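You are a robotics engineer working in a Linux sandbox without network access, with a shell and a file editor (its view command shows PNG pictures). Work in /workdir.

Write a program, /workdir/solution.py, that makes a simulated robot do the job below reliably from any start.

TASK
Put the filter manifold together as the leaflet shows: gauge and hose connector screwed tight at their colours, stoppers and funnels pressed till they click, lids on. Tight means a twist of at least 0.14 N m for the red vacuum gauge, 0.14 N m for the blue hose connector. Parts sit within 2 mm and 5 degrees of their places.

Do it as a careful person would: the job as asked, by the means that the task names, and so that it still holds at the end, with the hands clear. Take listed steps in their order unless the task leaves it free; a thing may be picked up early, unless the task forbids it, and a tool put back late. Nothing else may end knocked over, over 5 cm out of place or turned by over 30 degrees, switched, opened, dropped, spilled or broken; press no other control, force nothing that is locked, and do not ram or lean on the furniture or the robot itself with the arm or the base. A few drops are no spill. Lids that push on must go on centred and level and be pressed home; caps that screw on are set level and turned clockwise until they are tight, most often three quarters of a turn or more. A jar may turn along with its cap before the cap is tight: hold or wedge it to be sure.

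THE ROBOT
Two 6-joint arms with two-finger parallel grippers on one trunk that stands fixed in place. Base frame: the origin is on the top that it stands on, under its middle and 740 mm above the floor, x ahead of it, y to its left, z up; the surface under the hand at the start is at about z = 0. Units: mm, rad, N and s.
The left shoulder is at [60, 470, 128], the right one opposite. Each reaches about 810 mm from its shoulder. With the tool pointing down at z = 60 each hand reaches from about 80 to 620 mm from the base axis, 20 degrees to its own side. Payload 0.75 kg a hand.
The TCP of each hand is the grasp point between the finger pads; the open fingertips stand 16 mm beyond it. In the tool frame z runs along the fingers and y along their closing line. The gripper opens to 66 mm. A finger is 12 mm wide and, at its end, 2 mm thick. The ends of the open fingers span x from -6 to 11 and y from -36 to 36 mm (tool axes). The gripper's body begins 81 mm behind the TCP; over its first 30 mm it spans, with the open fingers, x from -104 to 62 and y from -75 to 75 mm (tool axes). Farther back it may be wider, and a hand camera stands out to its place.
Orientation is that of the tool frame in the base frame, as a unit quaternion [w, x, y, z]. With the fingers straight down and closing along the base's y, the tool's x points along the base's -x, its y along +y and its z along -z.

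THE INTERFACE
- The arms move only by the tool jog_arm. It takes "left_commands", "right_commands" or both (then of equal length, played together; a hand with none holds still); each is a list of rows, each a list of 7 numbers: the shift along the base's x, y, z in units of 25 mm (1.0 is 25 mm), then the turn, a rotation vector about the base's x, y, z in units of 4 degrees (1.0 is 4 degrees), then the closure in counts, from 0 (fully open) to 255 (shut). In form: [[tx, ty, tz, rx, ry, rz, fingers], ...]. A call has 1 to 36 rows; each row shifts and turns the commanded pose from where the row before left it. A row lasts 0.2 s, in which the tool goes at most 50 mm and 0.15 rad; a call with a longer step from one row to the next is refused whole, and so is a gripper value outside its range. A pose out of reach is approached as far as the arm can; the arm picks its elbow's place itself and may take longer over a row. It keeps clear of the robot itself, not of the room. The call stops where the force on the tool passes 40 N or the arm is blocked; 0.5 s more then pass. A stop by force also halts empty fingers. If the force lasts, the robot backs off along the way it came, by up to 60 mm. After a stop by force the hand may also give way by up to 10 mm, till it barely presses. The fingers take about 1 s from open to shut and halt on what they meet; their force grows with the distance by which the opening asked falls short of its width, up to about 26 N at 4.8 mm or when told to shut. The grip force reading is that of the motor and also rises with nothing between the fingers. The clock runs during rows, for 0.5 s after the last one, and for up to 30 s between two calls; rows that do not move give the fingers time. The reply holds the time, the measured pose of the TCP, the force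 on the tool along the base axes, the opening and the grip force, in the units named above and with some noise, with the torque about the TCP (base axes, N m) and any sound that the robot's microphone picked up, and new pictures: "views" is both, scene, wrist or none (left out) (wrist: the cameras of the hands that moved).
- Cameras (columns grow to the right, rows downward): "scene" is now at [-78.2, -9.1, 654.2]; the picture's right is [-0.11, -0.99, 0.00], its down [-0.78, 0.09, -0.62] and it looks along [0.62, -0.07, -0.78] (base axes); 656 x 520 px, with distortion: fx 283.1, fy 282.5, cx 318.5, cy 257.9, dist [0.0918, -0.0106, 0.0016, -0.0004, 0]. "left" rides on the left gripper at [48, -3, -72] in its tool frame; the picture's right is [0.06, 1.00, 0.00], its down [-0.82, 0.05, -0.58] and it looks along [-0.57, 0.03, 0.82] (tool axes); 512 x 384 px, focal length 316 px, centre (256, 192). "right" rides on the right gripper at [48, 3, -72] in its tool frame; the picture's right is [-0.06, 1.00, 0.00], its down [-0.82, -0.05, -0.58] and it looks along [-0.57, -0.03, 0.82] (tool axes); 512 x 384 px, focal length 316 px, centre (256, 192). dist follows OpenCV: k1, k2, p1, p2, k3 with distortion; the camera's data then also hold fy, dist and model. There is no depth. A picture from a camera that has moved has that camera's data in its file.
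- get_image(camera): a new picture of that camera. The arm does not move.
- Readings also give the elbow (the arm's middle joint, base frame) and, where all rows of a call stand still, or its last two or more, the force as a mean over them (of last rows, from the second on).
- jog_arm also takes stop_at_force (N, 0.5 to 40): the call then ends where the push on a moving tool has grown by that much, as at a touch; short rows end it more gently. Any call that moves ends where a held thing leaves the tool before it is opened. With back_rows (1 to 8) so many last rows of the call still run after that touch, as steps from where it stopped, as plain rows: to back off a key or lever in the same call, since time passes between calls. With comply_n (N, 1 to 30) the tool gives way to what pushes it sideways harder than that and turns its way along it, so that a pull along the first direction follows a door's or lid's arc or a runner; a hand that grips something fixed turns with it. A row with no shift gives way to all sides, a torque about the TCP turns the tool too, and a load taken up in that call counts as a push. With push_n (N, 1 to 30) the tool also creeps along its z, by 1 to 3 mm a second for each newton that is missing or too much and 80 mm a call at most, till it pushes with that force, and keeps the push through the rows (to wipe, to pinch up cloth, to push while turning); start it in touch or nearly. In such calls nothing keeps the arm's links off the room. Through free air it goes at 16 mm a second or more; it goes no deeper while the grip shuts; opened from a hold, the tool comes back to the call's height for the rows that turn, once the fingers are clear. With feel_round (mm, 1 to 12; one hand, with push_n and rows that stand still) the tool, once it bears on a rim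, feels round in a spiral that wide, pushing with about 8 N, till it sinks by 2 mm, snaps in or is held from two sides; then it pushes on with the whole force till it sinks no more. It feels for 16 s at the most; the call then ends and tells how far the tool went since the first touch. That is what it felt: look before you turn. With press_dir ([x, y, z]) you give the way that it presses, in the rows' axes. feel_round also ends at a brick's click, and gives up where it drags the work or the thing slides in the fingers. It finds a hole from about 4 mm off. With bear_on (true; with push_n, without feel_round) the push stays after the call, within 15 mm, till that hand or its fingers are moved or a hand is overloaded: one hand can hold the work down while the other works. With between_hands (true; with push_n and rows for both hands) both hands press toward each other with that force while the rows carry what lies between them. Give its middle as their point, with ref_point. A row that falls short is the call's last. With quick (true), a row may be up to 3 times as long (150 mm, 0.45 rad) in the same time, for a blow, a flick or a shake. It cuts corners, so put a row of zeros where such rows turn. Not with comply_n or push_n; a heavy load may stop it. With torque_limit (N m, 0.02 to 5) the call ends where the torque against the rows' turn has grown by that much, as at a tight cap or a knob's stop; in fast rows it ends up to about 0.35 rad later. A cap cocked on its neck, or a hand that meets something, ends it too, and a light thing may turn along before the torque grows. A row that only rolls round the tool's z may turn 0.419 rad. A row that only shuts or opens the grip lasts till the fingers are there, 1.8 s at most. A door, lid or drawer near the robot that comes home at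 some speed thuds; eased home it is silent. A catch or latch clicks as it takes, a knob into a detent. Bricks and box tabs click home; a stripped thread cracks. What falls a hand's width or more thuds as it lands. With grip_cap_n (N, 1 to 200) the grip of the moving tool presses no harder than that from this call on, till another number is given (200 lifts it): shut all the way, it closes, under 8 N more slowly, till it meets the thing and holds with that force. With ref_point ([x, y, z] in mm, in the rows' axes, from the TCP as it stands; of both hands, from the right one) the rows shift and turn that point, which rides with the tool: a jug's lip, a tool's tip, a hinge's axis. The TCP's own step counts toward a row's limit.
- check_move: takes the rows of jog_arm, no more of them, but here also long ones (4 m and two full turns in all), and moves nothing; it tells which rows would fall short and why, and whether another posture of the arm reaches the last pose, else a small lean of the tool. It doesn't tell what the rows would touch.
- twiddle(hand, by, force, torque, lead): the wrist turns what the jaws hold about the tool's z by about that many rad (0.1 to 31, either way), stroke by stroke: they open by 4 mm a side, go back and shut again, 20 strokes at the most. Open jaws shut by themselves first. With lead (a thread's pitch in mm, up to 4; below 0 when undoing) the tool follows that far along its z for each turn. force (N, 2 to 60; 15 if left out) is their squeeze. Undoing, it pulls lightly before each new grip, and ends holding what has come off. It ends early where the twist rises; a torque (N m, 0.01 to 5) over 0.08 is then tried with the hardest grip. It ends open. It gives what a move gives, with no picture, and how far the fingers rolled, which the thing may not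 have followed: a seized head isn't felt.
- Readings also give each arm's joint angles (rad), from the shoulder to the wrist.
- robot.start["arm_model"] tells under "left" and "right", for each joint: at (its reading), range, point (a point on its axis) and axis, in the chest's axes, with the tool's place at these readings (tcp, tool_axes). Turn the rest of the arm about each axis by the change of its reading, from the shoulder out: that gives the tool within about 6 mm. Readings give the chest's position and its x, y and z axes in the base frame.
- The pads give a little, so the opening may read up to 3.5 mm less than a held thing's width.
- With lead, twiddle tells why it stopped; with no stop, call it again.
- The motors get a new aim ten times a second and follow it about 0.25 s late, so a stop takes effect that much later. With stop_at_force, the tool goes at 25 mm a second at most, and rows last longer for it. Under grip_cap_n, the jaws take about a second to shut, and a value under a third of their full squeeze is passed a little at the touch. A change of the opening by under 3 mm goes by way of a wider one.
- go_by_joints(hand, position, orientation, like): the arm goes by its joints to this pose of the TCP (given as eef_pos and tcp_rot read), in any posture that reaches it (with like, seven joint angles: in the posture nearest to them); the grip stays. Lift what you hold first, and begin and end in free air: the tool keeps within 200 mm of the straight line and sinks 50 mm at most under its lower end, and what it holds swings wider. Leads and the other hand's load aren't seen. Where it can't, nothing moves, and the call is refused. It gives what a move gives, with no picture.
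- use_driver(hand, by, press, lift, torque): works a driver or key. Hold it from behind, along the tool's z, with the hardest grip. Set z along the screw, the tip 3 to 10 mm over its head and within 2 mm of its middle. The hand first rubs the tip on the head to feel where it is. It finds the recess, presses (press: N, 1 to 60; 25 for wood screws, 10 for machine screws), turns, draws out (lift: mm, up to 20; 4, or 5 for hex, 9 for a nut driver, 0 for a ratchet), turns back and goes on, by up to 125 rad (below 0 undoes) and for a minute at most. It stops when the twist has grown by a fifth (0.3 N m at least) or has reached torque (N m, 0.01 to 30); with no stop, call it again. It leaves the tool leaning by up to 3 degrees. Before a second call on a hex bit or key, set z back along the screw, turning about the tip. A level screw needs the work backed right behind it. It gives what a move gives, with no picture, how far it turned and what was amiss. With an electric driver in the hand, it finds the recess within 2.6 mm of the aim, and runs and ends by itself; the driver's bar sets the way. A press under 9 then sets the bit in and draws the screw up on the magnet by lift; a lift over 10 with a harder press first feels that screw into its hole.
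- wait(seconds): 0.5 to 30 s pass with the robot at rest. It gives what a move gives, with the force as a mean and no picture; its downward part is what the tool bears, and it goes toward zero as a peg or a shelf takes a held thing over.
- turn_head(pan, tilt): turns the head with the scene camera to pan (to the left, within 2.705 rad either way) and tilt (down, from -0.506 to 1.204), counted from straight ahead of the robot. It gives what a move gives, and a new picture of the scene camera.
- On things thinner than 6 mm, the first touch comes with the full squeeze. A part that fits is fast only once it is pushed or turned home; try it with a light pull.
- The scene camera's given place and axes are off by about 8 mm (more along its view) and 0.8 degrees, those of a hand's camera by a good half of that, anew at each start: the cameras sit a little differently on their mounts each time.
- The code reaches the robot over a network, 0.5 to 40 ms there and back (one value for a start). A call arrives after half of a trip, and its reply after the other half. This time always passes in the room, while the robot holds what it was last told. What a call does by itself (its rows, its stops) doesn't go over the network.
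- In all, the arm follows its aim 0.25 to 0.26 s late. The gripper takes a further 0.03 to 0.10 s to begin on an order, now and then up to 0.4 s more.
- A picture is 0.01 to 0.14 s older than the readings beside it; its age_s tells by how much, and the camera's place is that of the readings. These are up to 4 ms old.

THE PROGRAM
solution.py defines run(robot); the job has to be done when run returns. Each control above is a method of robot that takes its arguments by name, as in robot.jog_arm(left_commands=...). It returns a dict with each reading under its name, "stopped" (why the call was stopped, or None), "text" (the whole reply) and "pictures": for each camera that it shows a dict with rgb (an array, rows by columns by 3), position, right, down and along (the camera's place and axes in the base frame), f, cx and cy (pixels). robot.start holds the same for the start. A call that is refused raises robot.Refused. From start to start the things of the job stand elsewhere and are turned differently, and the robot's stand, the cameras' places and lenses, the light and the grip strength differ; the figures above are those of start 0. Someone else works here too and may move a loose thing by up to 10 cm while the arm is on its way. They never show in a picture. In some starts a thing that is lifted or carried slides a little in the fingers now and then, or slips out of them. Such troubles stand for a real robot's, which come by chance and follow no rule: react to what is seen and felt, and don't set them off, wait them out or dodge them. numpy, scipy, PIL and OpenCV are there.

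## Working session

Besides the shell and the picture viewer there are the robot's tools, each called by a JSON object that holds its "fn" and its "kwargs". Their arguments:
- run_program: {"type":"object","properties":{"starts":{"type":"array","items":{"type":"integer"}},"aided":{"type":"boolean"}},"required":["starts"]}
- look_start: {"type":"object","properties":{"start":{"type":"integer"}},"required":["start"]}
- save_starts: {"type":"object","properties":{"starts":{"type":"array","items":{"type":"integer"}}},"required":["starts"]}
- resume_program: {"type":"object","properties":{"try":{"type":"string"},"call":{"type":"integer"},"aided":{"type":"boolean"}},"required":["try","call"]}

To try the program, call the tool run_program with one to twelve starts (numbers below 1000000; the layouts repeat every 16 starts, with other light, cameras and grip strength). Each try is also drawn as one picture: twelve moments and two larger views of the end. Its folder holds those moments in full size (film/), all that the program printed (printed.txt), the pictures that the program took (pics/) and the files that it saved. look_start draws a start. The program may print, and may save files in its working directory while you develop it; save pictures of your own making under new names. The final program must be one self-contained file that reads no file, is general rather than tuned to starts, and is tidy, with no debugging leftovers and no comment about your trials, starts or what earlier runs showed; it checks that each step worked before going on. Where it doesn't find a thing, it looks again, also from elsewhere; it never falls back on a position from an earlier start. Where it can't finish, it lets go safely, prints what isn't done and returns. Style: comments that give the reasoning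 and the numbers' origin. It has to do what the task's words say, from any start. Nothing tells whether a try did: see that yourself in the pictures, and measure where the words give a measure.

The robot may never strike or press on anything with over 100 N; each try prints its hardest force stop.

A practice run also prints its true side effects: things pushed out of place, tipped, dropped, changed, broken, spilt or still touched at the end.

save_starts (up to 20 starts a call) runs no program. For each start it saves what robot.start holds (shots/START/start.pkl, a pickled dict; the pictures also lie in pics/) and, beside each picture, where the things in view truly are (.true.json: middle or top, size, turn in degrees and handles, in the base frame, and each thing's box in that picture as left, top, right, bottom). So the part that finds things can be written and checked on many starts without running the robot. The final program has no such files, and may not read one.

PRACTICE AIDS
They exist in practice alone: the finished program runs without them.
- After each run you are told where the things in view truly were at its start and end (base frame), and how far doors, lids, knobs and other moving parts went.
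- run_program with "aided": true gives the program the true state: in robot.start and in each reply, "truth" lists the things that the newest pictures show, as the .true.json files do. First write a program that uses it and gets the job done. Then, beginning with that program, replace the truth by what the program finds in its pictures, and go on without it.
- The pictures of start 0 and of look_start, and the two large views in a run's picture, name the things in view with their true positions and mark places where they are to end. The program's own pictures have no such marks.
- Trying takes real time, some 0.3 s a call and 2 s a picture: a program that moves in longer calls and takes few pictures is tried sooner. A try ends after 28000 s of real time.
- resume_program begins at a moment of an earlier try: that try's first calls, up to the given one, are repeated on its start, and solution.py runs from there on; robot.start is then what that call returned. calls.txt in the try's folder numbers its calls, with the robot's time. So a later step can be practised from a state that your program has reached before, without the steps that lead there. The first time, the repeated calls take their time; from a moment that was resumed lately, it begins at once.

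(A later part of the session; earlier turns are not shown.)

```bash
cd /workdir/dev; cat src/40_arm* src/50_plan*
```

```text
# ---------------------------------------------------------------- the arms

# Link lengths, from robot.start["arm_model"]. The upper arm stands BEND off its joint's zero.
UPPER_ARM, BEND, FOREARM, HAND = 305.94, 0.1974, 300.0, 199.7
OPEN = 66.0
# Joint ranges with some room to spare. The wrist stays bent one way, clear of where its two rolls line up.
LOWEST = np.array([-2.9, -1.7, 0.15, -2.6, 0.3, -2.9])
HIGHEST = np.array([2.9, 1.15, 3.0, 2.6, 2.12, 2.9])
# Friction keeps a joint behind its command by about this, rising and falling; refined as the arm moves.
TRAIL = np.array([[2.5, 10, 3, 3, 2, 3], [-2.5, -10, -11, -2, -4, -3]]) * 1e-3
# Sag and friction of the shoulder grow with the weight's lever, here in lengths of the upper arm.
SAG = np.outer((-0.014, -0.030), (0, 1, 0, 0, 0, 0))
# The joints' stiffness in N mm per rad, from the lag and the force when the fingers press on the table.
STIFFNESS = np.array([60, 240, 230, 20, 85, 10]) * 1e3
# In a fine move these errors count alike: sideways, height, tilt, and roll, which round parts hardly mind.
CARE = np.array([0.2, 0.2, 1.5, 0.01, 0.01, 0.06])
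PADS = (TIP_X, 0, 10)                             # where the fingers hold things, in the tool frame


class Jolt(Exception):
    """A move did not run to its end."""


class Arm:
    """One arm: its true pose as far as it is known, and moves that allow for the joints' friction."""

    def __init__(self, robot, side, sounds):
        self.robot, self.side, self.sounds = robot, side, sounds
        self.sign = 1 if side == "left" else -1
        self.mirror = np.diag([1.0, -self.sign, 1, 1])       # the left arm mirrors the right one
        self.shoulder = np.array([60.0, 470 * self.sign, 128])
        # What the calibration finds: the joints' zero errors, the stand's pose, the camera's pose on the hand.
        self.offsets, self.stand = np.zeros(6), pose(self.shoulder)
        self.read(robot.start)
        self.mount = inv(self.read_pose) @ camera_pose(robot.start["pictures"][side])
        self.aim, self.heading, self.trail = self.q.copy(), np.zeros(6), TRAIL.copy()
        self.closure = 0

    def read(self, reply):
        self.reply = reply
        self.q = np.delete(reply[self.side + "_joint angles"], 2)        # the third reading is no joint
        self.read_pose = pose(reply[self.side + "_eef_pos"], from_quaternion(reply[self.side + "_tcp_rot"]))
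        self.width = reply[self.side + "_width"]
        self.sounds += str(reply.get("heard", "")).replace(",", " ").split()
        self.force = np.array(reply.get(self.side + "_mean force", reply[self.side + "_ft_force"]))
        self.twist = -self.read_pose[:3, 2] @ reply[self.side + "_torque"]      # against a clockwise turn

    def chain(self, q, stand):
        """The tool's pose, the joints' axes and a point on each axis."""
        waist = rot(0, 0, q[0])
        elbow = waist @ [np.sin(q[1] + BEND), 0, np.cos(q[1] + BEND)] * UPPER_ARM
        fore = waist @ rot(0, q[1] + q[2], 0)
        wrist = elbow + fore[:, 2] * FOREARM
        rolled = fore @ rot(0, 0, q[3])
        R = rolled @ rot(0, q[4], 0) @ rot(0, 0, q[5])
        axes = np.array([UP, waist[:, 1], waist[:, 1], fore[:, 2], rolled[:, 1], R[:, 2]])
        frame = stand @ self.mirror
        return (frame @ pose(wrist + R[:, 2] * HAND, R) @ self.mirror, -self.sign * axes @ frame[:3, :3].T,
                apply(frame, [0 * UP, 0 * UP, elbow, wrist, wrist, wrist]))

    def nominal(self, q):
        return self.chain(q, pose(self.shoulder))[0]

    def true(self, q):
        return self.chain(q + self.offsets, self.stand)

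    def tool(self):
        """The tool's true pose. The pose reading is finer than the joint readings, so it is the one corrected."""
        return self.true(self.q)[0] @ inv(self.nominal(self.q)) @ self.read_pose

    def jacobian(self, q, point):
        _, axes, points = self.true(q)
        return np.c_[cross(axes, point - points), axes].T

    def solve(self, T):
        """The joint readings at which the tool truly has this pose, or None."""
        T = self.mirror @ inv(self.stand) @ T @ self.mirror
        wrist = T[:3, 3] - T[:3, 2] * HAND
        d = norm(wrist)
        if not 170 < d < UPPER_ARM + FOREARM - 6:
            return None
        slope = np.arctan2(norm(wrist[:2]), wrist[2])
        upper = slope - np.arccos((UPPER_ARM ** 2 + d * d - FOREARM ** 2) / (2 * UPPER_ARM * d)) - BEND
        fore = slope + np.arccos((FOREARM ** 2 + d * d - UPPER_ARM ** 2) / (2 * FOREARM * d))
        waist = np.arctan2(wrist[1], wrist[0])
        W = rot(0, -fore, 0) @ rot(0, 0, -waist) @ T[:3, :3]
        q = np.array([waist, upper, fore - upper, np.arctan2(W[1, 2], W[0, 2]), np.arccos(W[2, 2].clip(-1, 1)),
                      np.arctan2(W[2, 1], -W[2, 0])]) - self.offsets
        return q if (q > LOWEST).all() and (q < HIGHEST).all() else None

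    def line(self, A, B):
        """Joint readings along the straight way from pose A to pose B, or None."""
        d = gap(B, A)
        count = int(max(norm(d[:3]) / 20, norm(d[3:]) / 0.1)) + 1
        qs = [self.solve(nudge(A, d * (k + 1) / count)) for k in range(count)]
        if all(q is not None for q in qs) and abs(np.diff(qs, axis=0)).max(initial=0) < 0.5:
            return qs

    def send(self, aims, speed=40.0, rest=0, **options):
        """Commands these joint values in turn, at up to `speed` mm a row, and rests for some rows."""
        rows = []
        for aim in aims:
            for count in itertools.count(1):
                poses = [self.nominal(q) for q in np.linspace(self.aim, aim, count + 1)]
                steps = [gap(B, A) for A, B in zip(poses, poses[1:])]
                if all(norm(d[:3]) <= speed and norm(d[3:]) <= 0.14 for d in steps):
                    break
            rows += [[*map(float, np.r_[d[:3] / 25, d[3:] / rad(4)]), self.closure] for d in steps]
            self.aim = np.array(aim)
        rows += [[0] * 6 + [self.closure]] * rest
        while rows:
            extra = {name: value for name, value in options.items() if name != "views" or len(rows) <= 36}
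            self.read(self.robot.jog_arm(**{self.side + "_commands": rows[:36]}, **extra))
            rows = rows[36:]
            if self.reply["stopped"] or "out of reach" in self.reply["text"]:
                self.aim, self.heading = self.q.copy(), np.zeros(6)      # the robot now commands what it measures
                raise Jolt(self.reply["stopped"] or "out of reach")

    def trails(self, q):
        return self.trail + SAG * (np.sin([q[1] + BEND, q[1] + q[2], q[1] + q[2] + q[4]]) @ (1, 0.55, 0.2))

    def move(self, qs, **options):
        """Goes through these joint readings. A joint that turns round or goes far is led by its trail."""
        lead, last, turned, aims = self.aim - self.q, self.q, self.q, []
        for q in qs:
            way = np.sign(q - last) * (abs(q - last) > 5e-4)             # less is within the readings' step
            reverses = (way != 0) & (way != self.heading)
            turned, self.heading = np.where(reverses, last, turned), np.where(reverses, way, self.heading)
            lead = np.where(reverses | (abs(q - turned) > 0.03), np.where(self.heading > 0, *self.trails(q)), lead)
            last = np.where(way != 0, q, last)
            aims.append(last + lead)
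        self.send(aims, **options)
        for row, expected, way in zip(self.trail, self.trails(self.q), (1, -1)):
            ran = (self.heading == way) & ((self.q - turned) * way > 0.02)
            row += 0.25 * ran * (self.aim - self.q - expected).clip(-0.01, 0.01)

    def glide(self, T, **options):
        qs = self.line(self.tool(), T)
        if qs is None:
            raise Jolt("no straight way")
        self.move(qs, **options)

    def miss(self, T, point):
        """What a point of the tool lacks of pose T, and how it follows the joints."""
        tool = self.tool()
        return gap(T @ pose(point), tool @ pose(point)), self.jacobian(self.q, apply(tool, point))

    def creep(self, T, point=PADS, **options):
        """A fine move toward pose T, in which one point of the tool matters most.

        The shoulder sticks over 15 mm at the tool when it turns round, and the elbow over 5 mm. So
        they rather stand still, and the wrist takes up the error with a slight tilt.
        """
        miss, J = self.miss(T, point)
        miss, J = miss / CARE, J / CARE[:, None]
        steps = [np.linalg.lstsq(J * (1, a, b, 1, 1, 1), miss, rcond=None)[0] for a in (1, 0) for b in (1, 0)]
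        step = min(steps, key=lambda d: norm(J @ d - miss) ** 2 + (d * self.heading < -5e-4) @ (0, 3, 2, 0, 0, 0))
        self.move([self.q + step], **{"speed": 8, "rest": 1, **options})

    def lean(self, T, force, point=PADS, **options):
        """Presses straight down by so much harder, and steers sideways toward pose T so as not to bend the work.

        A command that merely lies deeper would push sideways as well, since the joints give unequally.
        """
        miss, J = self.miss(T, point)
        steer = np.linalg.solve(J, miss * (0.6, 0.6, 0, 0.4, 0.4, 0))
        self.send([self.aim + steer - force * J[2] / STIFFNESS], **{"speed": 5, "rest": 2, **options})

    def slacken(self, **options):
        """Commands the middle of each joint's play, so that the hand neither drifts nor pushes."""
        self.heading = np.zeros(6)
        self.send([self.q + self.trails(self.q).mean(0)], **{"speed": 5, "rest": 1, **options})

    def anchor(self):
        """Rows only shift the command; this sets it outright, so that it is known. For free air."""
        aim = self.q + self.trails(self.q).mean(0)
        T = self.nominal(aim)
        self.read(self.robot.go_by_joints(hand=self.side, position=T[:3, 3].tolist(), orientation=to_quaternion(T[:3, :3]),
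                                          like=np.insert(self.q, 2, 0).tolist()))
        self.aim, self.heading = aim, np.zeros(6)

    def spread(self, opening):
        """Sets the opening that the next rows ask for."""
        self.closure = int(round(255 * (1 - min(opening, OPEN) / OPEN)))

    def grip(self, opening):
        self.spread(opening)
        self.send([], rest=3)
        self.send([], rest=1)                     # the gripper may be up to half a second late

    def view(self):
        """What the hand's camera shows now, with the fingers blanked out."""
        if self.side not in (self.reply.get("pictures") or {}):
            self.read(self.robot.get_image(camera=self.side))
        tool = self.tool()
        view = View(self.reply["pictures"][self.side], tool @ self.mount)
        view.hidden = view.shadow(moved(fingers(self.width), tool), 5)
        return view


# ---------------------------------------------------------------- calibration

class Calibration:
    """A Kalman filter over the errors of both arms and the head camera, and over the manifold's pose.

    Each arm has 18 numbers: joint zeros, camera mount and stand. Then come six for the head camera
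    and six for the manifold, which serves as the calibration target.
    """
    FIRST = dict(left=0, right=18)
    HEAD, PLACE = np.s_[36:42], np.s_[42:48]
    FLAT = np.array([1, 1, 0.02, 0.02, 0.02, 1])                 # the manifold stands flat on the table

    def __init__(self, arms):
        self.arms, self.head, self.manifold = arms, pose(), None
        arm = [.025, .01, .01, .05, .025, .04] + [5, 5, 6] + [.01] * 3 + [1, 1, 2.5, .006, .006, .001]
        self.cov = np.diag(np.array(arm * 2 + [8, 8, 12] + [.014] * 3 + [1] * 6) ** 2)

    def put_manifold(self, T, shift, turn):
        self.manifold = flattened(T)
        self.cov[self.PLACE], self.cov[:, self.PLACE] = 0, 0
        self.unsettle(shift, turn)

    def unsettle(self, shift, turn):
        """The manifold is light, so it may have slid whenever it was touched."""
        self.cov[self.PLACE, self.PLACE] += doubt(shift * self.FLAT[:3], turn * self.FLAT[3:])

    def effect(self, view, point, arm=None, rides=False):
        """How each error seems to move a thing at `point`, which stands still or rides with the hand."""
        J = np.zeros((6, 48))
        camera = -lever(point - view.pose[:3, 3])
        if arm is None:
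            J[:, self.HEAD] = camera @ np.kron(np.eye(2), (view.pose @ inv(self.head))[:3, :3])
            return J
        i = self.FIRST[arm.side]
        J[:, i + 6:i + 12] = camera @ np.kron(np.eye(2), arm.tool()[:3, :3])
        if not rides:
            J[:, i:i + 6], J[:, i + 12:i + 18] = -arm.jacobian(arm.q, point), -lever(point - arm.shoulder)
        return J

    def measure(self, view, model, T, J, noise, least, hidden=None):
        """Fits a model that is expected at T and, if the fit is good, learns from where it shows."""
        cov = J @ self.cov @ J.T
        cov = cov + np.diag(cov.diagonal()) * 0.05 ** 2 + noise      # J itself is off by some 5 %
        fit = view.fit(model, T, cov, hidden)
        if fit.quality < least:
            return None
        gain = self.cov @ J.T @ np.linalg.inv(cov)
        d = gain @ gap(fit.pose, T)
        self.cov = self.cov - gain @ (cov - fit.cov) @ gain.T
        for arm in self.arms:
            joints, mount, stand = d[self.FIRST[arm.side]:][:18].reshape(3, 6)
            arm.offsets, arm.mount, arm.stand = arm.offsets + joints, nudge(arm.mount, mount), nudge(arm.stand, stand)
        self.head = nudge(self.head, d[self.HEAD])
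        if self.manifold is not None:
            self.manifold = nudge(self.manifold, d[self.PLACE])
        return fit

    def see_fingers(self, arm):
        view, tool = arm.view(), arm.tool()
        bows = view.shadow(moved(fingers(arm.width)[1::2], tool), 12)        # only the wedges are exact
        return self.measure(view, fingers(arm.width)[::2], tool, self.effect(view, tool[:3, 3], arm, True),
                            doubt(0.2, 0.003), 0.85, bows)

    def see_manifold(self, view, model, arm=None):
        """Returns the manifold's pose as it seems from this view, which is what counts for a hand near by."""
        J = self.effect(view, self.manifold[:3, 3], arm)
        J[:, self.PLACE] = np.eye(6)
        # What no calibration explains: 0.5 mm and 0.15 degrees at the hand.
        noise = doubt(0.5, 0.003, view.pose[:3, 3] - self.manifold[:3, 3])
        return self.measure(view, model, self.manifold, J, noise, 0.5)


# ---------------------------------------------------------------- room and reach

DOWN = np.diag([-1.0, 1, -1])                     # the tool's axes with the fingers straight down
# Balls (x, y, z, radius) that hold a finger, and the hand with its camera and housing.
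FINGER_BALLS = np.array([(0, 1, 15, .6), (4.6, 1, 15, .6), (9.2, 1, 15, .6), (0, 3.5, 6, 3), (9, 3.5, 6, 3),
                         (-2, 6, -4, 4.5), (9, 6, -4, 4.5), (-5, 10, -17, 7), (10, 10, -17, 7), (-11, 15, -36, 11),
                         (13, 15, -36, 11), (-13, 17, -56, 14), (18, 17, -54, 14)])
HAND_BALLS = np.array([(x, y, -99, 20) for x in (-11, 11) for y in (-60, -30, 0, 30, 60)]
                      + [(52, 0, -82, 15), (35, 0, -85, 9), (-84, 0, -120, 33), (-50, 0, -125, 20),
                         (0, 0, -130, 34), (0, 0, -165, 40), (0, 0, -200, 45)])


def levelled(T):
    """The same pose of a round thing, turned about its axis so that its y axis is level."""
    y = unit(cross(UP, T[:3, 2] + 1e-6))
    return pose(T[:3, 3], np.c_[cross(y, T[:3, 2]), y, T[:3, 2]])


def hand_axes(turn, tilt):
    """The tool's axes with the fingers tilted from straight down toward the compass direction `turn`."""
    return rot(0, 0, turn) @ rot(0, -tilt, 0) @ DOWN


def hold(kind, turn, tilt):
    """The tool's pose in the frame of a part that it grips."""
    R, k = hand_axes(turn, tilt), KINDS[kind]
    return pose(k.height * UP - R @ (TIP_X, 0, TIP_Z - k.depth), R)


def wrench_hold(kind, turn, tilt):
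    """A deeper grip for screwing, with the part on the axis of the wrist's roll, so that the arm can stand still."""
    R = hand_axes(turn, tilt)
    return pose(THREADED[kind] * UP - R @ (0, 0, TIP_Z - 6), R)


def backed(T, distance):
    return T @ pose(-distance * UP)


def cylinders(T, bulk):
    """Rows of (middle, axis, radius, half length)."""
    return [np.r_[apply(T, (a + b) / 2 * UP), T[:3, 2], r, (b - a) / 2] for r, a, b in bulk]


def distances(points, solids):
    """From each point to the nearest of these cylinders; below zero inside one."""
    d = points[:, None] - solids[:, :3]
    along = (d * solids[:, 3:6]).sum(2)
    out = np.sqrt(np.maximum((d * d).sum(2) - along ** 2, 0)) - solids[:, 6]
    along = abs(along) - solids[:, 7]
    return (np.hypot(out.clip(0), along.clip(0)) + np.maximum(out, along).clip(max=0)).min(1)


def clearance(arm, q, opening, solids, load=None):
    """The least distance from the hand, the forearm and the load (a part in the tool frame) to the solids."""
    T, _, joints = arm.true(q)
    finger = FINGER_BALLS + (0, opening / 2, 0, 0)
    balls = np.r_[finger, finger * (1, -1, 1, 1), HAND_BALLS]
    if load is not None:
        rim = apply(load.pose, SHAPES[load.kind].points[::3])
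        balls = np.r_[balls, np.c_[rim, np.zeros(len(rim))]]
    points = np.r_[apply(T, balls[:, :3]), np.linspace(joints[3], joints[2], 6)[1:4]]
    # Holders and hoses aren't modelled. They are up to 31 mm high, and only the fingers may go lower.
    overhead = (apply(T, HAND_BALLS[:, :3])[:, 2] - HAND_BALLS[:, 3]).min() - 31
    return min((distances(points, solids) - np.r_[balls[:, 3], 35, 35, 35]).min(), overhead)


def strain(q):
    """How awkward a posture is: a stretched arm sags, and a straight or far-rolled wrist has no room to correct."""
    def over(x):
        return max(x, 0) ** 2
    return (over((0.95 - q[2]) / 0.3) + over((q[2] - 2.7) / 0.2) + over((0.65 - q[4]) / 0.2) + over((q[4] - 1.9) / 0.15)
            + over((abs(q[5]) - 2.4) / 0.3) + 0.6 * q[3] ** 2 + 0.03 * q[5] ** 2)


def best_of(options, penalty):
    """Of (cost, item) pairs, the one with the least cost plus penalty. Penalties are slow, so few are reckoned."""
    best = (np.inf, None)
    for cost, item in sorted(options, key=lambda o: o[0]):
        if cost >= best[0]:
            break
        best = min(best, (cost + penalty(item), item), key=lambda o: o[0])
    return best


def crowding(room, enough=8.0, least=1.5):
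    return np.inf if room < least else 6 * (max(enough - room, 0) / (enough - least)) ** 2
```

```bash
cd /workdir/dev; cat src/60_bench*
```

```text
# ---------------------------------------------------------------- the bench

class Trouble(Exception):
    """A step did not work."""


GLANCES = ((0, 0.85), (0.4, 0.8), (-0.4, 0.8), (0, 1.1))          # the head's pan and tilt; the first shows all
TALLEST = 90                                      # of the loose things: a funnel that leans on a tray's edge


class Bench:
    """What is known of the table, and the means to get about over it and look."""

    def __init__(self, robot):
        self.robot = robot
        self.sounds = []                          # what the microphone has picked up
        self.arms = [Arm(robot, side, self.sounds) for side in ("left", "right")]
        self.calibration = Calibration(self.arms)
        self.loose, self.fitted, self.load = [], {}, None
        self.busy = None                          # the arm that is out of its parking place
        self.searches, self.board = 0, None
        self.furniture = cylinders(pose(), [(3000, -100, 0), (60, 0, 40), (30, 0, 700)])     # table, head's pole
        for arm in self.arms:
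            self.furniture += cylinders(pose(arm.shoulder * (1, 1, 0)), [(105, 0, 25), (65, 0, 160)])

    # ---- getting about

    def solids(self, *but):
        rows, M = list(self.furniture), self.calibration.manifold
        if M is not None:
            for x, radius, top in [(x, 18, 75) for x in CUP_X] + [(-PORT_X, 11, 62), (PORT_X, 11, 62)]:
                rows += cylinders(M @ pose((x, 0, 0)), [(radius, 30, top)])
            along = M @ pose(R=rot(0, np.pi / 2, 0))
            rows += cylinders(shifted(along, 30 * UP), [(12.5, -150, 150)])
            rows += cylinders(shifted(along, -10 * UP), [(63, -161, -152), (63, 152, 161)])
        for part, T in [(p, p.pose) for p in self.loose] + [(p, M @ p.pose) for p in self.fitted.values()]:
            if part not in but:
                rows += cylinders(T, KINDS[part.kind].bulk)
        return np.array(rows)

    def raised(self, arm, q, height):
        """The posture q lifted to a height, and drawn in toward the shoulder as far as reach demands."""
        T = arm.true(q)[0]
        inward = unit((arm.shoulder - T[:3, 3]) * (1, 1, 0))
        for pull in (0, 20, 45, 80, 120, -30, -70):
            up = arm.solve(shifted(T, max(height - T[2, 3], 0) * UP + pull * inward))
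            if up is not None and abs(up - q).max() < 1.2:
                return up
        return q

    def travel(self, arm, q, **options):
        """Goes to a posture by the lowest way that keeps clear of everything known."""
        if q is None:
            raise Trouble("a place is out of reach")
        if self.busy not in (None, arm):
            self.park(self.busy)
        self.busy = arm
        solids = self.solids()

        def room(posture):
            return clearance(arm, posture, arm.width, solids, self.load)
        # Under way the arm sags and cuts corners, hence 22 mm; at either end it may be as near as it has to.
        ends = [(arm.true(end)[0][:3, 3], room(end) - 1) for end in (arm.q, q)]
        # A long way leads over anything that may have been put there meanwhile.
        hanging = max(TIP_Z, self.load.pose[2, 3] if self.load else 0)
        lowest = (TALLEST + 20 + hanging) * (norm((ends[0][0] - ends[1][0])[:2]) > 110)
        best = (-np.inf, None)
        for height in [lowest] + [h for h in (90, 130, 170, 210, 260, 310) if h > lowest]:
            corners = [arm.q, self.raised(arm, arm.q, height), self.raised(arm, q, height), q]
            way = [p for a, b in zip(corners, corners[1:]) if abs(b - a).max() > 1e-6
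                   for p in np.linspace(a, b, int(max(abs(b - a) / (.06, .06, .09, .12, .12, .13))) + 2)[1:]] or [q]
            spare = min(room(p) - min(22, *[r + 0.3 * norm(arm.true(p)[0][:3, 3] - end) for end, r in ends])
                        for p in way)
            best = max(best, (spare, way), key=lambda b: b[0])
            if spare >= 0:
                break
        note("  travel", arm.side, "height %.0f spare %.0f" % (height, best[0]))
        arm.move(best[1], **options)

    def park(self, arm):
        """Folds the arm away to its own side, out of the head camera's view and the other arm's way."""
        turn = arm.sign * rad(35)
        self.busy = arm
        self.travel(arm, arm.solve(pose(arm.shoulder + rot(0, 0, turn) @ (290, 0, 100), hand_axes(turn, 0))))
        self.busy = None

    def nearest_arm(self, point):
        return min(self.arms, key=lambda arm: norm(arm.shoulder - point) - 80 * (arm is self.busy))

    def look_from(self, arm, point, distance, turn=0, tilt=0):
        """Moves the camera to see a point between the fingers, as near to this turn and tilt (degrees) as it can."""
        sight = apply(arm.mount, distance * unit(np.array([0, -0.15, 1])))
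        options, solids = [], self.solids()
        for a, b in itertools.product(range(-120, 121, 20), range(-30, 51, 10)):
            R = hand_axes(bearing(point - arm.shoulder) + rad(a), rad(b))
            q = arm.solve(pose(point - R @ sight, R))
            if q is not None:
                options.append((strain(q) + ((a - turn) / 28) ** 2 + ((b - tilt) / 12) ** 2, q))

        def penalty(q):
            line = np.linspace(point, apply(arm.true(q)[0], arm.mount[:3, 3]), 11)[3:]
            room = clearance(arm, q, arm.width, np.r_[solids, cylinders(pose(), [(3000, 0, TALLEST)])], self.load)
            return crowding(room, 30, 15) + 6 * ramp(distances(line, solids).min(), 18, 0)
        q = best_of(options, penalty)[1]
        if q is None:
            return None
        if self.load is None:
            arm.spread(OPEN)
        self.travel(arm, q, rest=2, views="wrist")
        return arm.view()

    def head_view(self, pan, tilt):
        if self.busy:
            self.park(self.busy)
        picture = self.robot.turn_head(pan=pan, tilt=tilt)["pictures"]["scene"]
        return View(picture, camera_pose(picture) @ self.calibration.head)

    # ---- measuring

    def assembly(self, but=None):
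        return MANIFOLD + [s for part in self.fitted.values() if part is not but for s in part.model()]

    def screened(self, arm, but=None, manifold=True):
        """The hand camera's view, told what may stand in the way of the thing looked for."""
        view = arm.view()
        view.screens = [s for p in self.loose if p is not but for s in p.model()]
        if manifold:
            view.screens += moved(self.assembly(but), self.calibration.manifold)
        if self.load is not None:
            view.hidden |= view.shadow(self.load.model(arm.tool() @ self.load.pose), 4)
        return view

    def see_manifold(self, arm, but=None):
        """The manifold's pose as it seems from here, which is what counts for this hand; None if it doesn't show."""
        view = self.screened(arm, manifold=False)
        if but is not None:
            view.screens += moved(but.model(), self.calibration.manifold)
        note("VIEW", view, arm.side, "manifold", self.calibration.manifold, self.assembly(but) and list(self.fitted))
        fit = self.calibration.see_manifold(view, self.assembly(but), arm)
        note("  manifold", fit and "q %.2f n %d" % fit[2:], fit and gap(fit.pose, self.calibration.manifold) * DEG,
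             self.calibration.manifold[:2, 3])
        # The fit was made from the camera's pose as it was known before this picture.
        return None if fit is None else arm.tool() @ arm.mount @ inv(view.pose) @ fit.pose

    def see_part(self, arm, part, shift, turn):
        """Refines a loose part's pose, which may be off by so much."""
        view = self.screened(arm, part)
        fit = view.fit(part.model(pose()), part.pose, part.cov + part.doubt(shift, turn))
        note("  part", part.kind, "q %.2f n %d" % fit[2:], "colour %.2f" % colouring(view, part.kind, fit.pose),
             gap(fit.pose, part.pose) * DEG, "at", fit.pose[:3, 3])
        if credit(view, part.kind, fit) < 0.4:
            return False
        part.pose, part.cov = fit.pose, fit.cov
        return True

    def see_load(self, arm):
        """Measures how the part sits in the fingers. It can slide and swing along them, but hardly across."""
        view, tool, load = arm.view(), arm.tool(), self.load
        turned = np.kron(np.eye(2), tool[:3, :3])
        fits = [view.fit(load.model(pose()), tool @ load.pose,
                         turned @ load.doubt(k * np.array([1.5, .6, 1.5]), k * np.array([.03, .06, .03])) @ turned.T)
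                for k in (1, 3)]
        fit = fits[fits[1].quality > fits[0].quality + 0.05]       # a big slide has to be plain to see
        note("  load", ["%.2f" % f.quality for f in fits], "mid", Part(load.kind, inv(tool) @ fit.pose).middle(),
             "slid", Part(load.kind, inv(tool) @ fit.pose).middle() - load.middle(), "axis",
             (inv(tool) @ fit.pose)[:3, 2] * 57.3, "w", arm.width)
        if fit.quality < 0.4:
            raise Trouble("the %s does not show in the fingers" % load.kind)
        load.pose = inv(tool) @ fit.pose

    # ---- getting to know the room

    def find(self, finder, name):
        for glance in GLANCES:
            view = self.head_view(*glance)
            fit = finder(view)
            note("find", name, fit and (fit.quality, fit.pose[:3, 3]))
            if fit and fit.quality > 0.52:
                return view, fit.pose
        raise Trouble("the %s is not to be seen" % name)

    def calibrate(self, arm):
        """Pictures of the manifold from different sides show the joints' zero errors and the camera's mount.

        Returns the evidence that the ports' colours are the way round that the model has them.
        """
        fingers_seen = manifold_seen = evidence = 0
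        for along, distance, turn, tilt in ((0, 300, 0, 0), (-70, 250, 70, 10), (70, 250, -70, 10), (0, 230, 0, 35),
                                            (-90, 220, -30, -15), (90, 220, 30, -15), (0, 260, 40, 25)):
            if self.look_from(arm, apply(self.calibration.manifold, (along, 0, 40)), distance, turn, tilt):
                if fingers_seen < 2:
                    fingers_seen += bool(self.calibration.see_fingers(arm))
                M = self.see_manifold(arm)
                if M is not None:
                    manifold_seen += 1
                    view = arm.view()
                    for side in (-1, 1):
                        port = view.shadow([(PORT, M @ pose((side * PORT_X, 0, 0)))]) & ~view.hidden
                        evidence += side * (tints(view)["blue"] - tints(view)["red"])[port].sum()
        note("calibrated", arm.side, fingers_seen, manifold_seen, evidence, arm.offsets * 1e3)
        if manifold_seen < 4:
            raise Trouble("the manifold does not show in the %s hand's camera" % arm.side)
        return evidence

    def survey(self):
        """Finds the manifold and the furniture, and calibrates the cameras and the arms."""
        view, M = self.find(find_manifold, "manifold")
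        self.calibration.put_manifold(M, 25, 0.05)
        self.calibration.see_manifold(view, MANIFOLD)
        self.board = board = flattened(self.find(find_board, "leaflet")[1])
        # Thick rollers stand for the board, with 10 mm to spare. The wall is 205 mm behind its foot.
        for along in range(0, 301, 50):
            self.furniture += cylinders(board @ BOARD[0][1] @ pose((90, 0, along), rot(np.pi / 2, 0, 0)),
                                        [(100, -222, 222)])
        self.furniture += cylinders(board @ pose(R=rot(0, np.pi / 2, 0)), [(3000, 205, 1000)])
        evidence = sum(self.calibrate(arm) for arm in self.arms)
        if abs(evidence) < 100:                   # a port's band covers some 200 pixels in each picture
            raise Trouble("the ports' colours do not show")
        if evidence < 0:
            self.calibration.manifold = self.calibration.manifold @ pose(R=rot(0, 0, np.pi))

    def find_manifold_again(self):
        """For when it has been moved. It can't have turned far, so its ends are still known."""
        def finder(view):
            poses = [self.calibration.manifold @ pose(R=rot(0, 0, turn)) for turn in rad(np.arange(-48, 49, 4))]
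            fits = [view.fit(self.assembly(), T, doubt((6, 6, 2), (0.005, 0.005, 0.04)))
                    for T in view.likeliest(self.assembly(), poses, 130, 4)]
            return max(fits, key=lambda fit: fit.quality, default=None)
        self.calibration.put_manifold(self.find(finder, "manifold")[1], 5, 0.02)
        middle = apply(self.calibration.manifold, 60 * UP)
        for turn in (-40, 40):
            arm = self.nearest_arm(middle)
            if self.look_from(arm, middle, 300, turn, 10):
                self.see_manifold(arm)

    # ---- finding the loose parts

    def lacking(self):
        """The kinds of which some part is not accounted for."""
        known = [part.kind for part in (*self.loose, *self.fitted.values(), self.load) if part]
        return [kind for kind in KINDS if known.count(kind) < len(SEATS[kind])]

    def explained(self, view):
        known = moved(self.assembly(), self.calibration.manifold) + [s for p in self.loose for s in p.model()]
        ahead = [(solid, T) for solid, T in known if (T[:3, 3] - view.pose[:3, 3]) @ view.pose[:3, 2] > 60]
        return view.hidden | view.shadow(ahead, 2)

    def clues(self, view, handicap=0.0):
        """Patches of the parts' colours that nothing known accounts for, as (rank, tint, place, view)."""
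        free, leaflet, clues = ~self.explained(view), view.shadow(moved(BOARD, self.board), 6), []
        for tint, patch in PATCHES.items():
            for score, place in spots(view, tints(view)[tint] * free, *patch):
                if tint == "white":               # so are the gauge's dial and the leaflet, hence these come last
                    score -= 9 + 0.5 * view.at(leaflet, view.project(place[None]))[0]
                else:                             # so are the hoses' sleeves, which lie far out
                    score -= norm(place - self.calibration.manifold[:3, 3]) / 700
                if distances(place[None], np.array(self.furniture))[0] > 3:
                    clues.append((score - handicap, tint, place, view))
        return clues

    def overviews(self):
        """The head sees the whole table; the hands see behind what stands on it."""
        yield self.head_view(*GLANCES[0])
        for arm, (reach, turn) in itertools.product(self.arms, ((520, 75), (520, 35), (250, 60), (250, 0), (520, -5))):
            view = self.look_from(arm, arm.shoulder * (1, 1, 0) + rot(0, 0, -arm.sign * rad(turn)) @ (reach, 0, 20), 340)
            if view:
                yield view
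        for glance in GLANCES[1:]:
            yield self.head_view(*glance)

    def examine(self, kinds, place):
        """Looks at a place from two sides, other ones in each search, and notes the part that is there."""
        arm, views = self.nearest_arm(place), []
        for turn in ((-35, 35), (0, 70), (-70, 0))[self.searches % 3]:
            if self.look_from(arm, place, 215, turn, 5):
                views.append(self.screened(arm))
                note("VIEW", views[-1], arm.side, "examine", kinds, place, views[-1].screens)
        if views:
            score, part = max((identify((views[0], views[-1]), kind, place) for kind in kinds), key=lambda s: s[0])
            note("examine", kinds, place, "score %.2f" % score,
                 part and (part.kind, part.pose[:3, 3].round(), round(np.degrees(angle(part.pose[:3, 2], UP)))))
            if score > 0.48 and all(norm(part.middle() - other.middle()) > 15 for other in self.loose):
                self.loose.append(part)
        return views

    def search(self, wanted):
        """Looks for all parts that are not accounted for, from more and more places till a wanted one is known."""
        for overview in self.overviews():
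            clues, examined = self.clues(overview), []
            while clues:
                clues.sort(key=lambda clue: clue[0] + 0.35 * (self.nearest_arm(clue[2]) is self.busy))
                _, tint, place, view = clues.pop()
                kinds = [kind for kind in self.lacking() if KINDS[kind].marks[0][0] == tint]
                if (kinds and all(t != tint or norm(p - place) > 25 for t, p in examined)
                        and not view.at(self.explained(view), view.project(place[None]))[0]):
                    examined.append((tint, place))
                    for closer in self.examine(kinds, place):
                        clues += [clue for clue in self.clues(closer, 0.7) if norm(clue[2] - place) < 70]
            self.searches += 1
            if any(part.kind == wanted for part in self.loose):
                return
        raise Trouble("no %s is to be found" % wanted)
```

```bash
cd /workdir/dev; sed -n 1,250p src/70_job*
```

```text
# ---------------------------------------------------------------- the job

TURNS = rad(np.arange(0, 360, 15))
TILTS = rad([0, 10, -10, 20, -20, 30, -30, 40, -40, 50, -50, 60, -60])       # of the fingers against a part's axis
TIGHT = 0.14        # N m

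LATCH_PUSH = 24     # N read at the wrist, at which pressing for a click is given up; a latch takes 2 to 7

Move = namedtuple("Move", "arm part tilt")


class Job(Bench):
    def __init__(self, robot):
        super().__init__(robot)
        self.latched = dict.fromkeys(CUP_X + (-PORT_X, PORT_X), 0)
        self.tight, self.done = set(), set()

    # ---- choosing

    def pick_options(self, arm, part, tilt):
        """The least cost of gripping a loose part with this tilt, and the tool's pose for it in the part's frame."""
        opening, options = min(KINDS[part.kind].width + 14, OPEN), []
        lowest = apply(part.pose, SHAPES[part.kind].points)[:, 2].min()
        tray = cylinders(pose(part.middle() * (1, 1, 0)), [(80, -9, min(lowest, 6))])
        solids = np.r_[self.solids(part), tray]
        for turn in TURNS:
            T = levelled(part.pose) @ hold(part.kind, turn, tilt)
            qs = [arm.solve(P) for P in (T, backed(T, 45), shifted(T, 30 * UP))]
            if all(q is not None for q in qs) and np.ptp(qs, axis=0).max() < 0.6:
                options.append((max(map(strain, qs)), (T, qs)))
        least = -3 if lowest > 45 else 1.5        # on the manifold the fingertips may have to rest on a rim
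        cost, best = best_of(options, lambda o: crowding(min(clearance(arm, q, opening, solids) for q in o[1]), 8, least))
        return cost, best and inv(part.pose) @ best[0]

    def place_options(self, arm, load, seat, *but):
        """The least cost of bringing a load down onto a seat, and the seat turned about its axis to suit."""
        opening, solids, options = min(KINDS[load.kind].width + 12, OPEN), self.solids(*but), []
        for turn in TURNS:
            turned = seat @ pose(R=rot(0, 0, turn))
            T = turned @ inv(load.pose)
            qs = [arm.solve(P) for P in (T, shifted(T, (KINDS[load.kind].entry + 40) * UP), backed(T, 40))]
            if all(q is not None for q in qs) and np.ptp(qs, axis=0).max() < 0.6:
                options.append((max(map(strain, qs)), (turned, qs)))
        cost, best = best_of(options, lambda o: crowding(min(clearance(arm, q, opening, solids) for q in o[1]), 6, -3))
        return cost, best and best[0]

    def best_move(self, parts, seat, tilts=TILTS):
        """The cheapest way to take one of these parts to a seat. A tilted grip reaches farther but is less sure."""
        kind, options = parts[0].kind, []
        for arm, tilt in itertools.product(self.arms, tilts):
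            cost = self.place_options(arm, Part(kind, inv(hold(kind, 0, tilt))), seat, *parts)[0]
            options += [(cost + (tilt / 0.35) ** 2, Move(arm, part, tilt)) for part in parts]
        return best_of(options, lambda move: self.pick_options(*move)[0])

    def free_places(self):
        """A few places on the bare table, as near to both arms as may be."""
        view = self.head_view(*GLANCES[0])
        bare = TABLE[::5, ::5][disc_mean(from_above(view, tints(view)["wood"], 0), 45)[::5, ::5] > 0.93]
        bare = bare[distances(bare + 25 * UP, self.solids()[1:]) > 75]
        places = []
        for place in sorted(bare, key=lambda p: max(norm(p - arm.shoulder) for arm in self.arms)):
            if len(places) < 3 and all(norm(place - other) > 70 for other in places):
                places.append(place)
        return places

    def plan(self, parts, seat):
        """The next move, and where on the table it ends if the part had better be gripped anew on its way."""
        cost, move = self.best_move(parts, seat)
        best, kind = (cost, move, None), parts[0].kind
        note("plan direct %.1f" % cost, move and (move.arm.side, move.part.pose[:3, 3].round(), round(np.degrees(move.tilt))))
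        if cost > 7:
            for place in self.free_places():
                # Upright; or else lying with its top toward an arm, which can then stand it up.
                rests = [(lying(kind, place, 0, 0), TILTS)]
                if best[0] > 30 and KINDS[kind].leans:
                    rests += [(lying(kind, place, rad(KINDS[kind].leans[0]), bearing(arm.shoulder - place)),
                               rad(np.arange(-135, 136, 15))) for arm in self.arms]
                for rest, tilts in rests:
                    onward = self.best_move([Part(kind, rest)], seat)[0] + 3
                    if onward < best[0]:
                        cost, move = self.best_move(parts, rest, tilts)
                        note("plan by", place, "%.1f + %.1f" % (cost, onward), move and (move.arm.side, round(np.degrees(move.tilt))))
                        best = min(best, (cost + onward, move, rest), key=lambda b: b[0])
        if best[1] is None:
            raise Trouble("no way to grip a %s" % kind)
        return best[1:]

    # ---- handling

    def close_in(self, arm, T):
        """Takes the open hand the last 18 mm along its fingers. It never backs up, which would unsettle the joints."""
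        for distance in (9, 4, 0.5):
            if (inv(arm.tool()) @ T)[2, 3] > distance + 0.7:
                arm.creep(backed(T, distance))
        note("  closed in", gap(T, arm.tool()) * DEG, arm.force)

    def holds(self, arm, kind):
        return -6 < arm.width - KINDS[kind].width < 3           # the pads give by up to 3.5 mm

    def pick(self, arm, part, tilt):
        grip = self.pick_options(arm, part, tilt)[1]
        note("pick", part.kind, arm.side, "tilt %.0f" % np.degrees(tilt))
        arm.spread(KINDS[part.kind].width + 14)
        self.travel(arm, arm.solve(backed(part.pose @ grip, 45)), rest=2, views="wrist")
        seen = self.see_part(arm, part, 2, 0.03)
        if seen:
            arm.glide(backed(part.pose @ grip, 18), speed=20, rest=2, views="wrist")
            seen = self.see_part(arm, part, 1, 0.015)
        self.loose.remove(part)                   # from here on it is either in the hand or must be found again
        if not seen:
            raise Trouble("the %s is not where it was" % part.kind)
        self.close_in(arm, part.pose @ grip)
        arm.grip(0)
        note("  gripped", arm.width)
        if not self.holds(arm, part.kind):
            raise Trouble("the fingers missed the %s" % part.kind)
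        self.load = Part(part.kind, inv(grip))

    def lift(self, arm):
        arm.glide(shifted(arm.tool(), 30 * UP), speed=12, rest=2, views="wrist")
        self.see_load(arm)

    def lower(self, arm, seat, entry, push, finished):
        """Lowers the load in short steps onto a seat, with which it must be lined up from `entry` mm above.

        It ends when `finished` says so, or when the force reading has grown to `push`. Returns the height left.
        """
        T, point, guided = seat @ inv(self.load.pose), self.load.pose[:3, 3], False
        idle = 4.5                                # what friction alone reads on the way down; more in some postures
        for _ in range(45):
            miss = arm.miss(T, point)[0]
            height = -miss[2]
            if height > entry + 3:
                idle = max(idle, min(arm.force[2], 9))
            force = arm.force[2] - idle + 4.5
            note("    lower", -miss * DEG, arm.force, self.sounds)
            if finished(height) or height < -6 or force > (push if height < entry - 3 else min(push + 2, 13)):
                break
            # A step errs by about 1 mm, which is more than some seats allow. So it waits for a good one.
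            astray = norm(miss[:2]) > 1.1 and entry - 1.5 < height < entry + 6
            if force > 6.5:
                if height < entry - 3 and not guided:
                    # The seat knows best by now; steering against it would lever the stopper out of its latch.
                    T, guided = shifted(arm.tool(), -height * UP), True
                arm.lean(T, 0.5 if astray else 3.5, point)
            else:
                step = np.clip((height - entry) / 4, 0.2, 1) if astray else np.clip((height - entry - 3) / 2, 2.5, 7)
                arm.creep(shifted(T, (height - step) * UP), point)
        # Easing off a little keeps the hand from springing down when it opens; pulling would undo a latch.
        if force > 10:
            arm.lean(arm.tool(), 0.7 * (7 - force), point)
            note("    ease", -arm.miss(T, point)[0] * DEG, arm.force, self.sounds)
        return height

    def release(self, arm, kind):
        self.load = None
        arm.grip(KINDS[kind].width + 12)
        arm.glide(backed(arm.tool(), 40), speed=12)

    def put_down(self, arm, rest):
        """Sets the load down on the table."""
        kind, rest = self.load.kind, self.place_options(arm, self.load, rest)[1]
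        if rest is None:
            raise Trouble("no way to put the %s down" % kind)
        self.travel(arm, arm.solve(shifted(rest @ inv(self.load.pose), 35 * UP)), rest=2, views="wrist")
        with contextlib.suppress(Trouble):        # a part that sits oddly is set down all the same
            self.see_load(arm)
        arm.glide(shifted(rest @ inv(self.load.pose), 16 * UP), speed=10, rest=2)
        self.lower(arm, rest, 2, 7, lambda height: height < -3)
        part = Part(kind, arm.tool() @ self.load.pose)
        part.cov = part.doubt(2, 0.03)
        self.loose.append(part)
        self.release(arm, kind)

    def set_aside(self):
        arm = self.busy
        places = self.free_places()
        if not places:
            raise Trouble("no room on the table")
        rests = [lying(self.load.kind, place, 0, 0) for place in places]
        self.put_down(arm, min(rests, key=lambda rest: self.place_options(arm, self.load, rest)[0]))

    def seat(self, kind, x):
        return pose((x, 0, KINDS[kind].seat))

    def is_over(self, T, kind, x, within, above):
        """Whether a pose in the base frame is this near to a seat's axis, and no higher above the seat than this."""
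        off = (inv(self.calibration.manifold @ self.seat(kind, x)) @ T)[:3, 3]
        return norm(off[:2]) < within and -10 < off[2] < above

    def clicks(self, x):
        """How many latches hold in the stack at x. Each snaps as it takes, and pops if it lets go."""
        self.latched[x] += self.sounds.count("snap") - self.sounds.count("pop")
        self.sounds.clear()
        return self.latched[x]

    def line_up(self, arm, x):
        """Brings the load over its seat, measuring both on the way. Returns the seat as it seems from there."""
        kind = self.load.kind
        seat = self.place_options(arm, self.load, self.calibration.manifold @ self.seat(kind, x))[1]
        if seat is None:
            raise Trouble("the %s sits too oddly in the fingers" % kind)
        seat = inv(self.calibration.manifold) @ seat

        def above(M, height):
            return shifted(M @ seat @ inv(self.load.pose), (KINDS[kind].entry + height) * UP)
        self.travel(arm, arm.solve(above(self.calibration.manifold, 38)), rest=2, views="wrist")
        self.see_load(arm)
        M = self.see_manifold(arm)
        if M is None:
            # A big load hides the manifold; from beside it, it shows if it is still there.
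            over = above(self.calibration.manifold, 60)
            inward = unit((arm.shoulder - over[:3, 3]) * (1, 1, 0))
            qs = [arm.solve(shifted(over @ pose((0, side, 0)), pull * inward)) for pull in (10, 60) for side in (-70, 70)]
            for q in qs:
                if M is None and q is not None and clearance(arm, q, arm.width, self.solids(), self.load) > 12:
                    self.travel(arm, q, rest=2, views="wrist")
                    M = self.see_manifold(arm)
            if M is None:
                self.find_manifold_again()
                M = self.calibration.manifold
            self.travel(arm, arm.solve(above(M, 38)), rest=2, views="wrist")
            self.see_load(arm)
        arm.glide(above(M, 20), speed=10, rest=2, views="wrist")
        self.see_load(arm)
        closer = self.see_manifold(arm)
        return (M if closer is None else closer) @ seat

    def insert(self, arm, x):
        """Presses the load into its seat and lets go."""
        kind, held = self.load.kind, arm.tool() @ self.load.pose
        k = KINDS[kind]
        inside = self.is_over(held, kind, x, 2.2, k.entry - 1.5) and angle(held[:3, 2], UP) < rad(4)
        if inside:                                # it only needs pressing home
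            seat = pose(np.r_[held[:2, 3], k.seat], held[:3, :3])
        else:
            if self.is_over(held, kind, x, 30, k.entry + 10):
                self.lift(arm)
            seat = self.line_up(arm, x)
        wants_click = self.clicks(x) < k.latches

        def finished(height):
            # The base's stem slides in freely. Held to the end, it would lever at the stopper.
            return self.clicks(x) >= k.latches if wants_click else kind == "base" and not inside and height < 8
        try:
            height = self.lower(arm, seat, k.entry, LATCH_PUSH if wants_click else k.push, finished)
        finally:
            self.calibration.unsettle(2.5, 0.012)
        if height > k.entry - 2 + (kind == "frit") * 1.5:
            raise Trouble("the %s stands on the rim of its seat" % kind)
```

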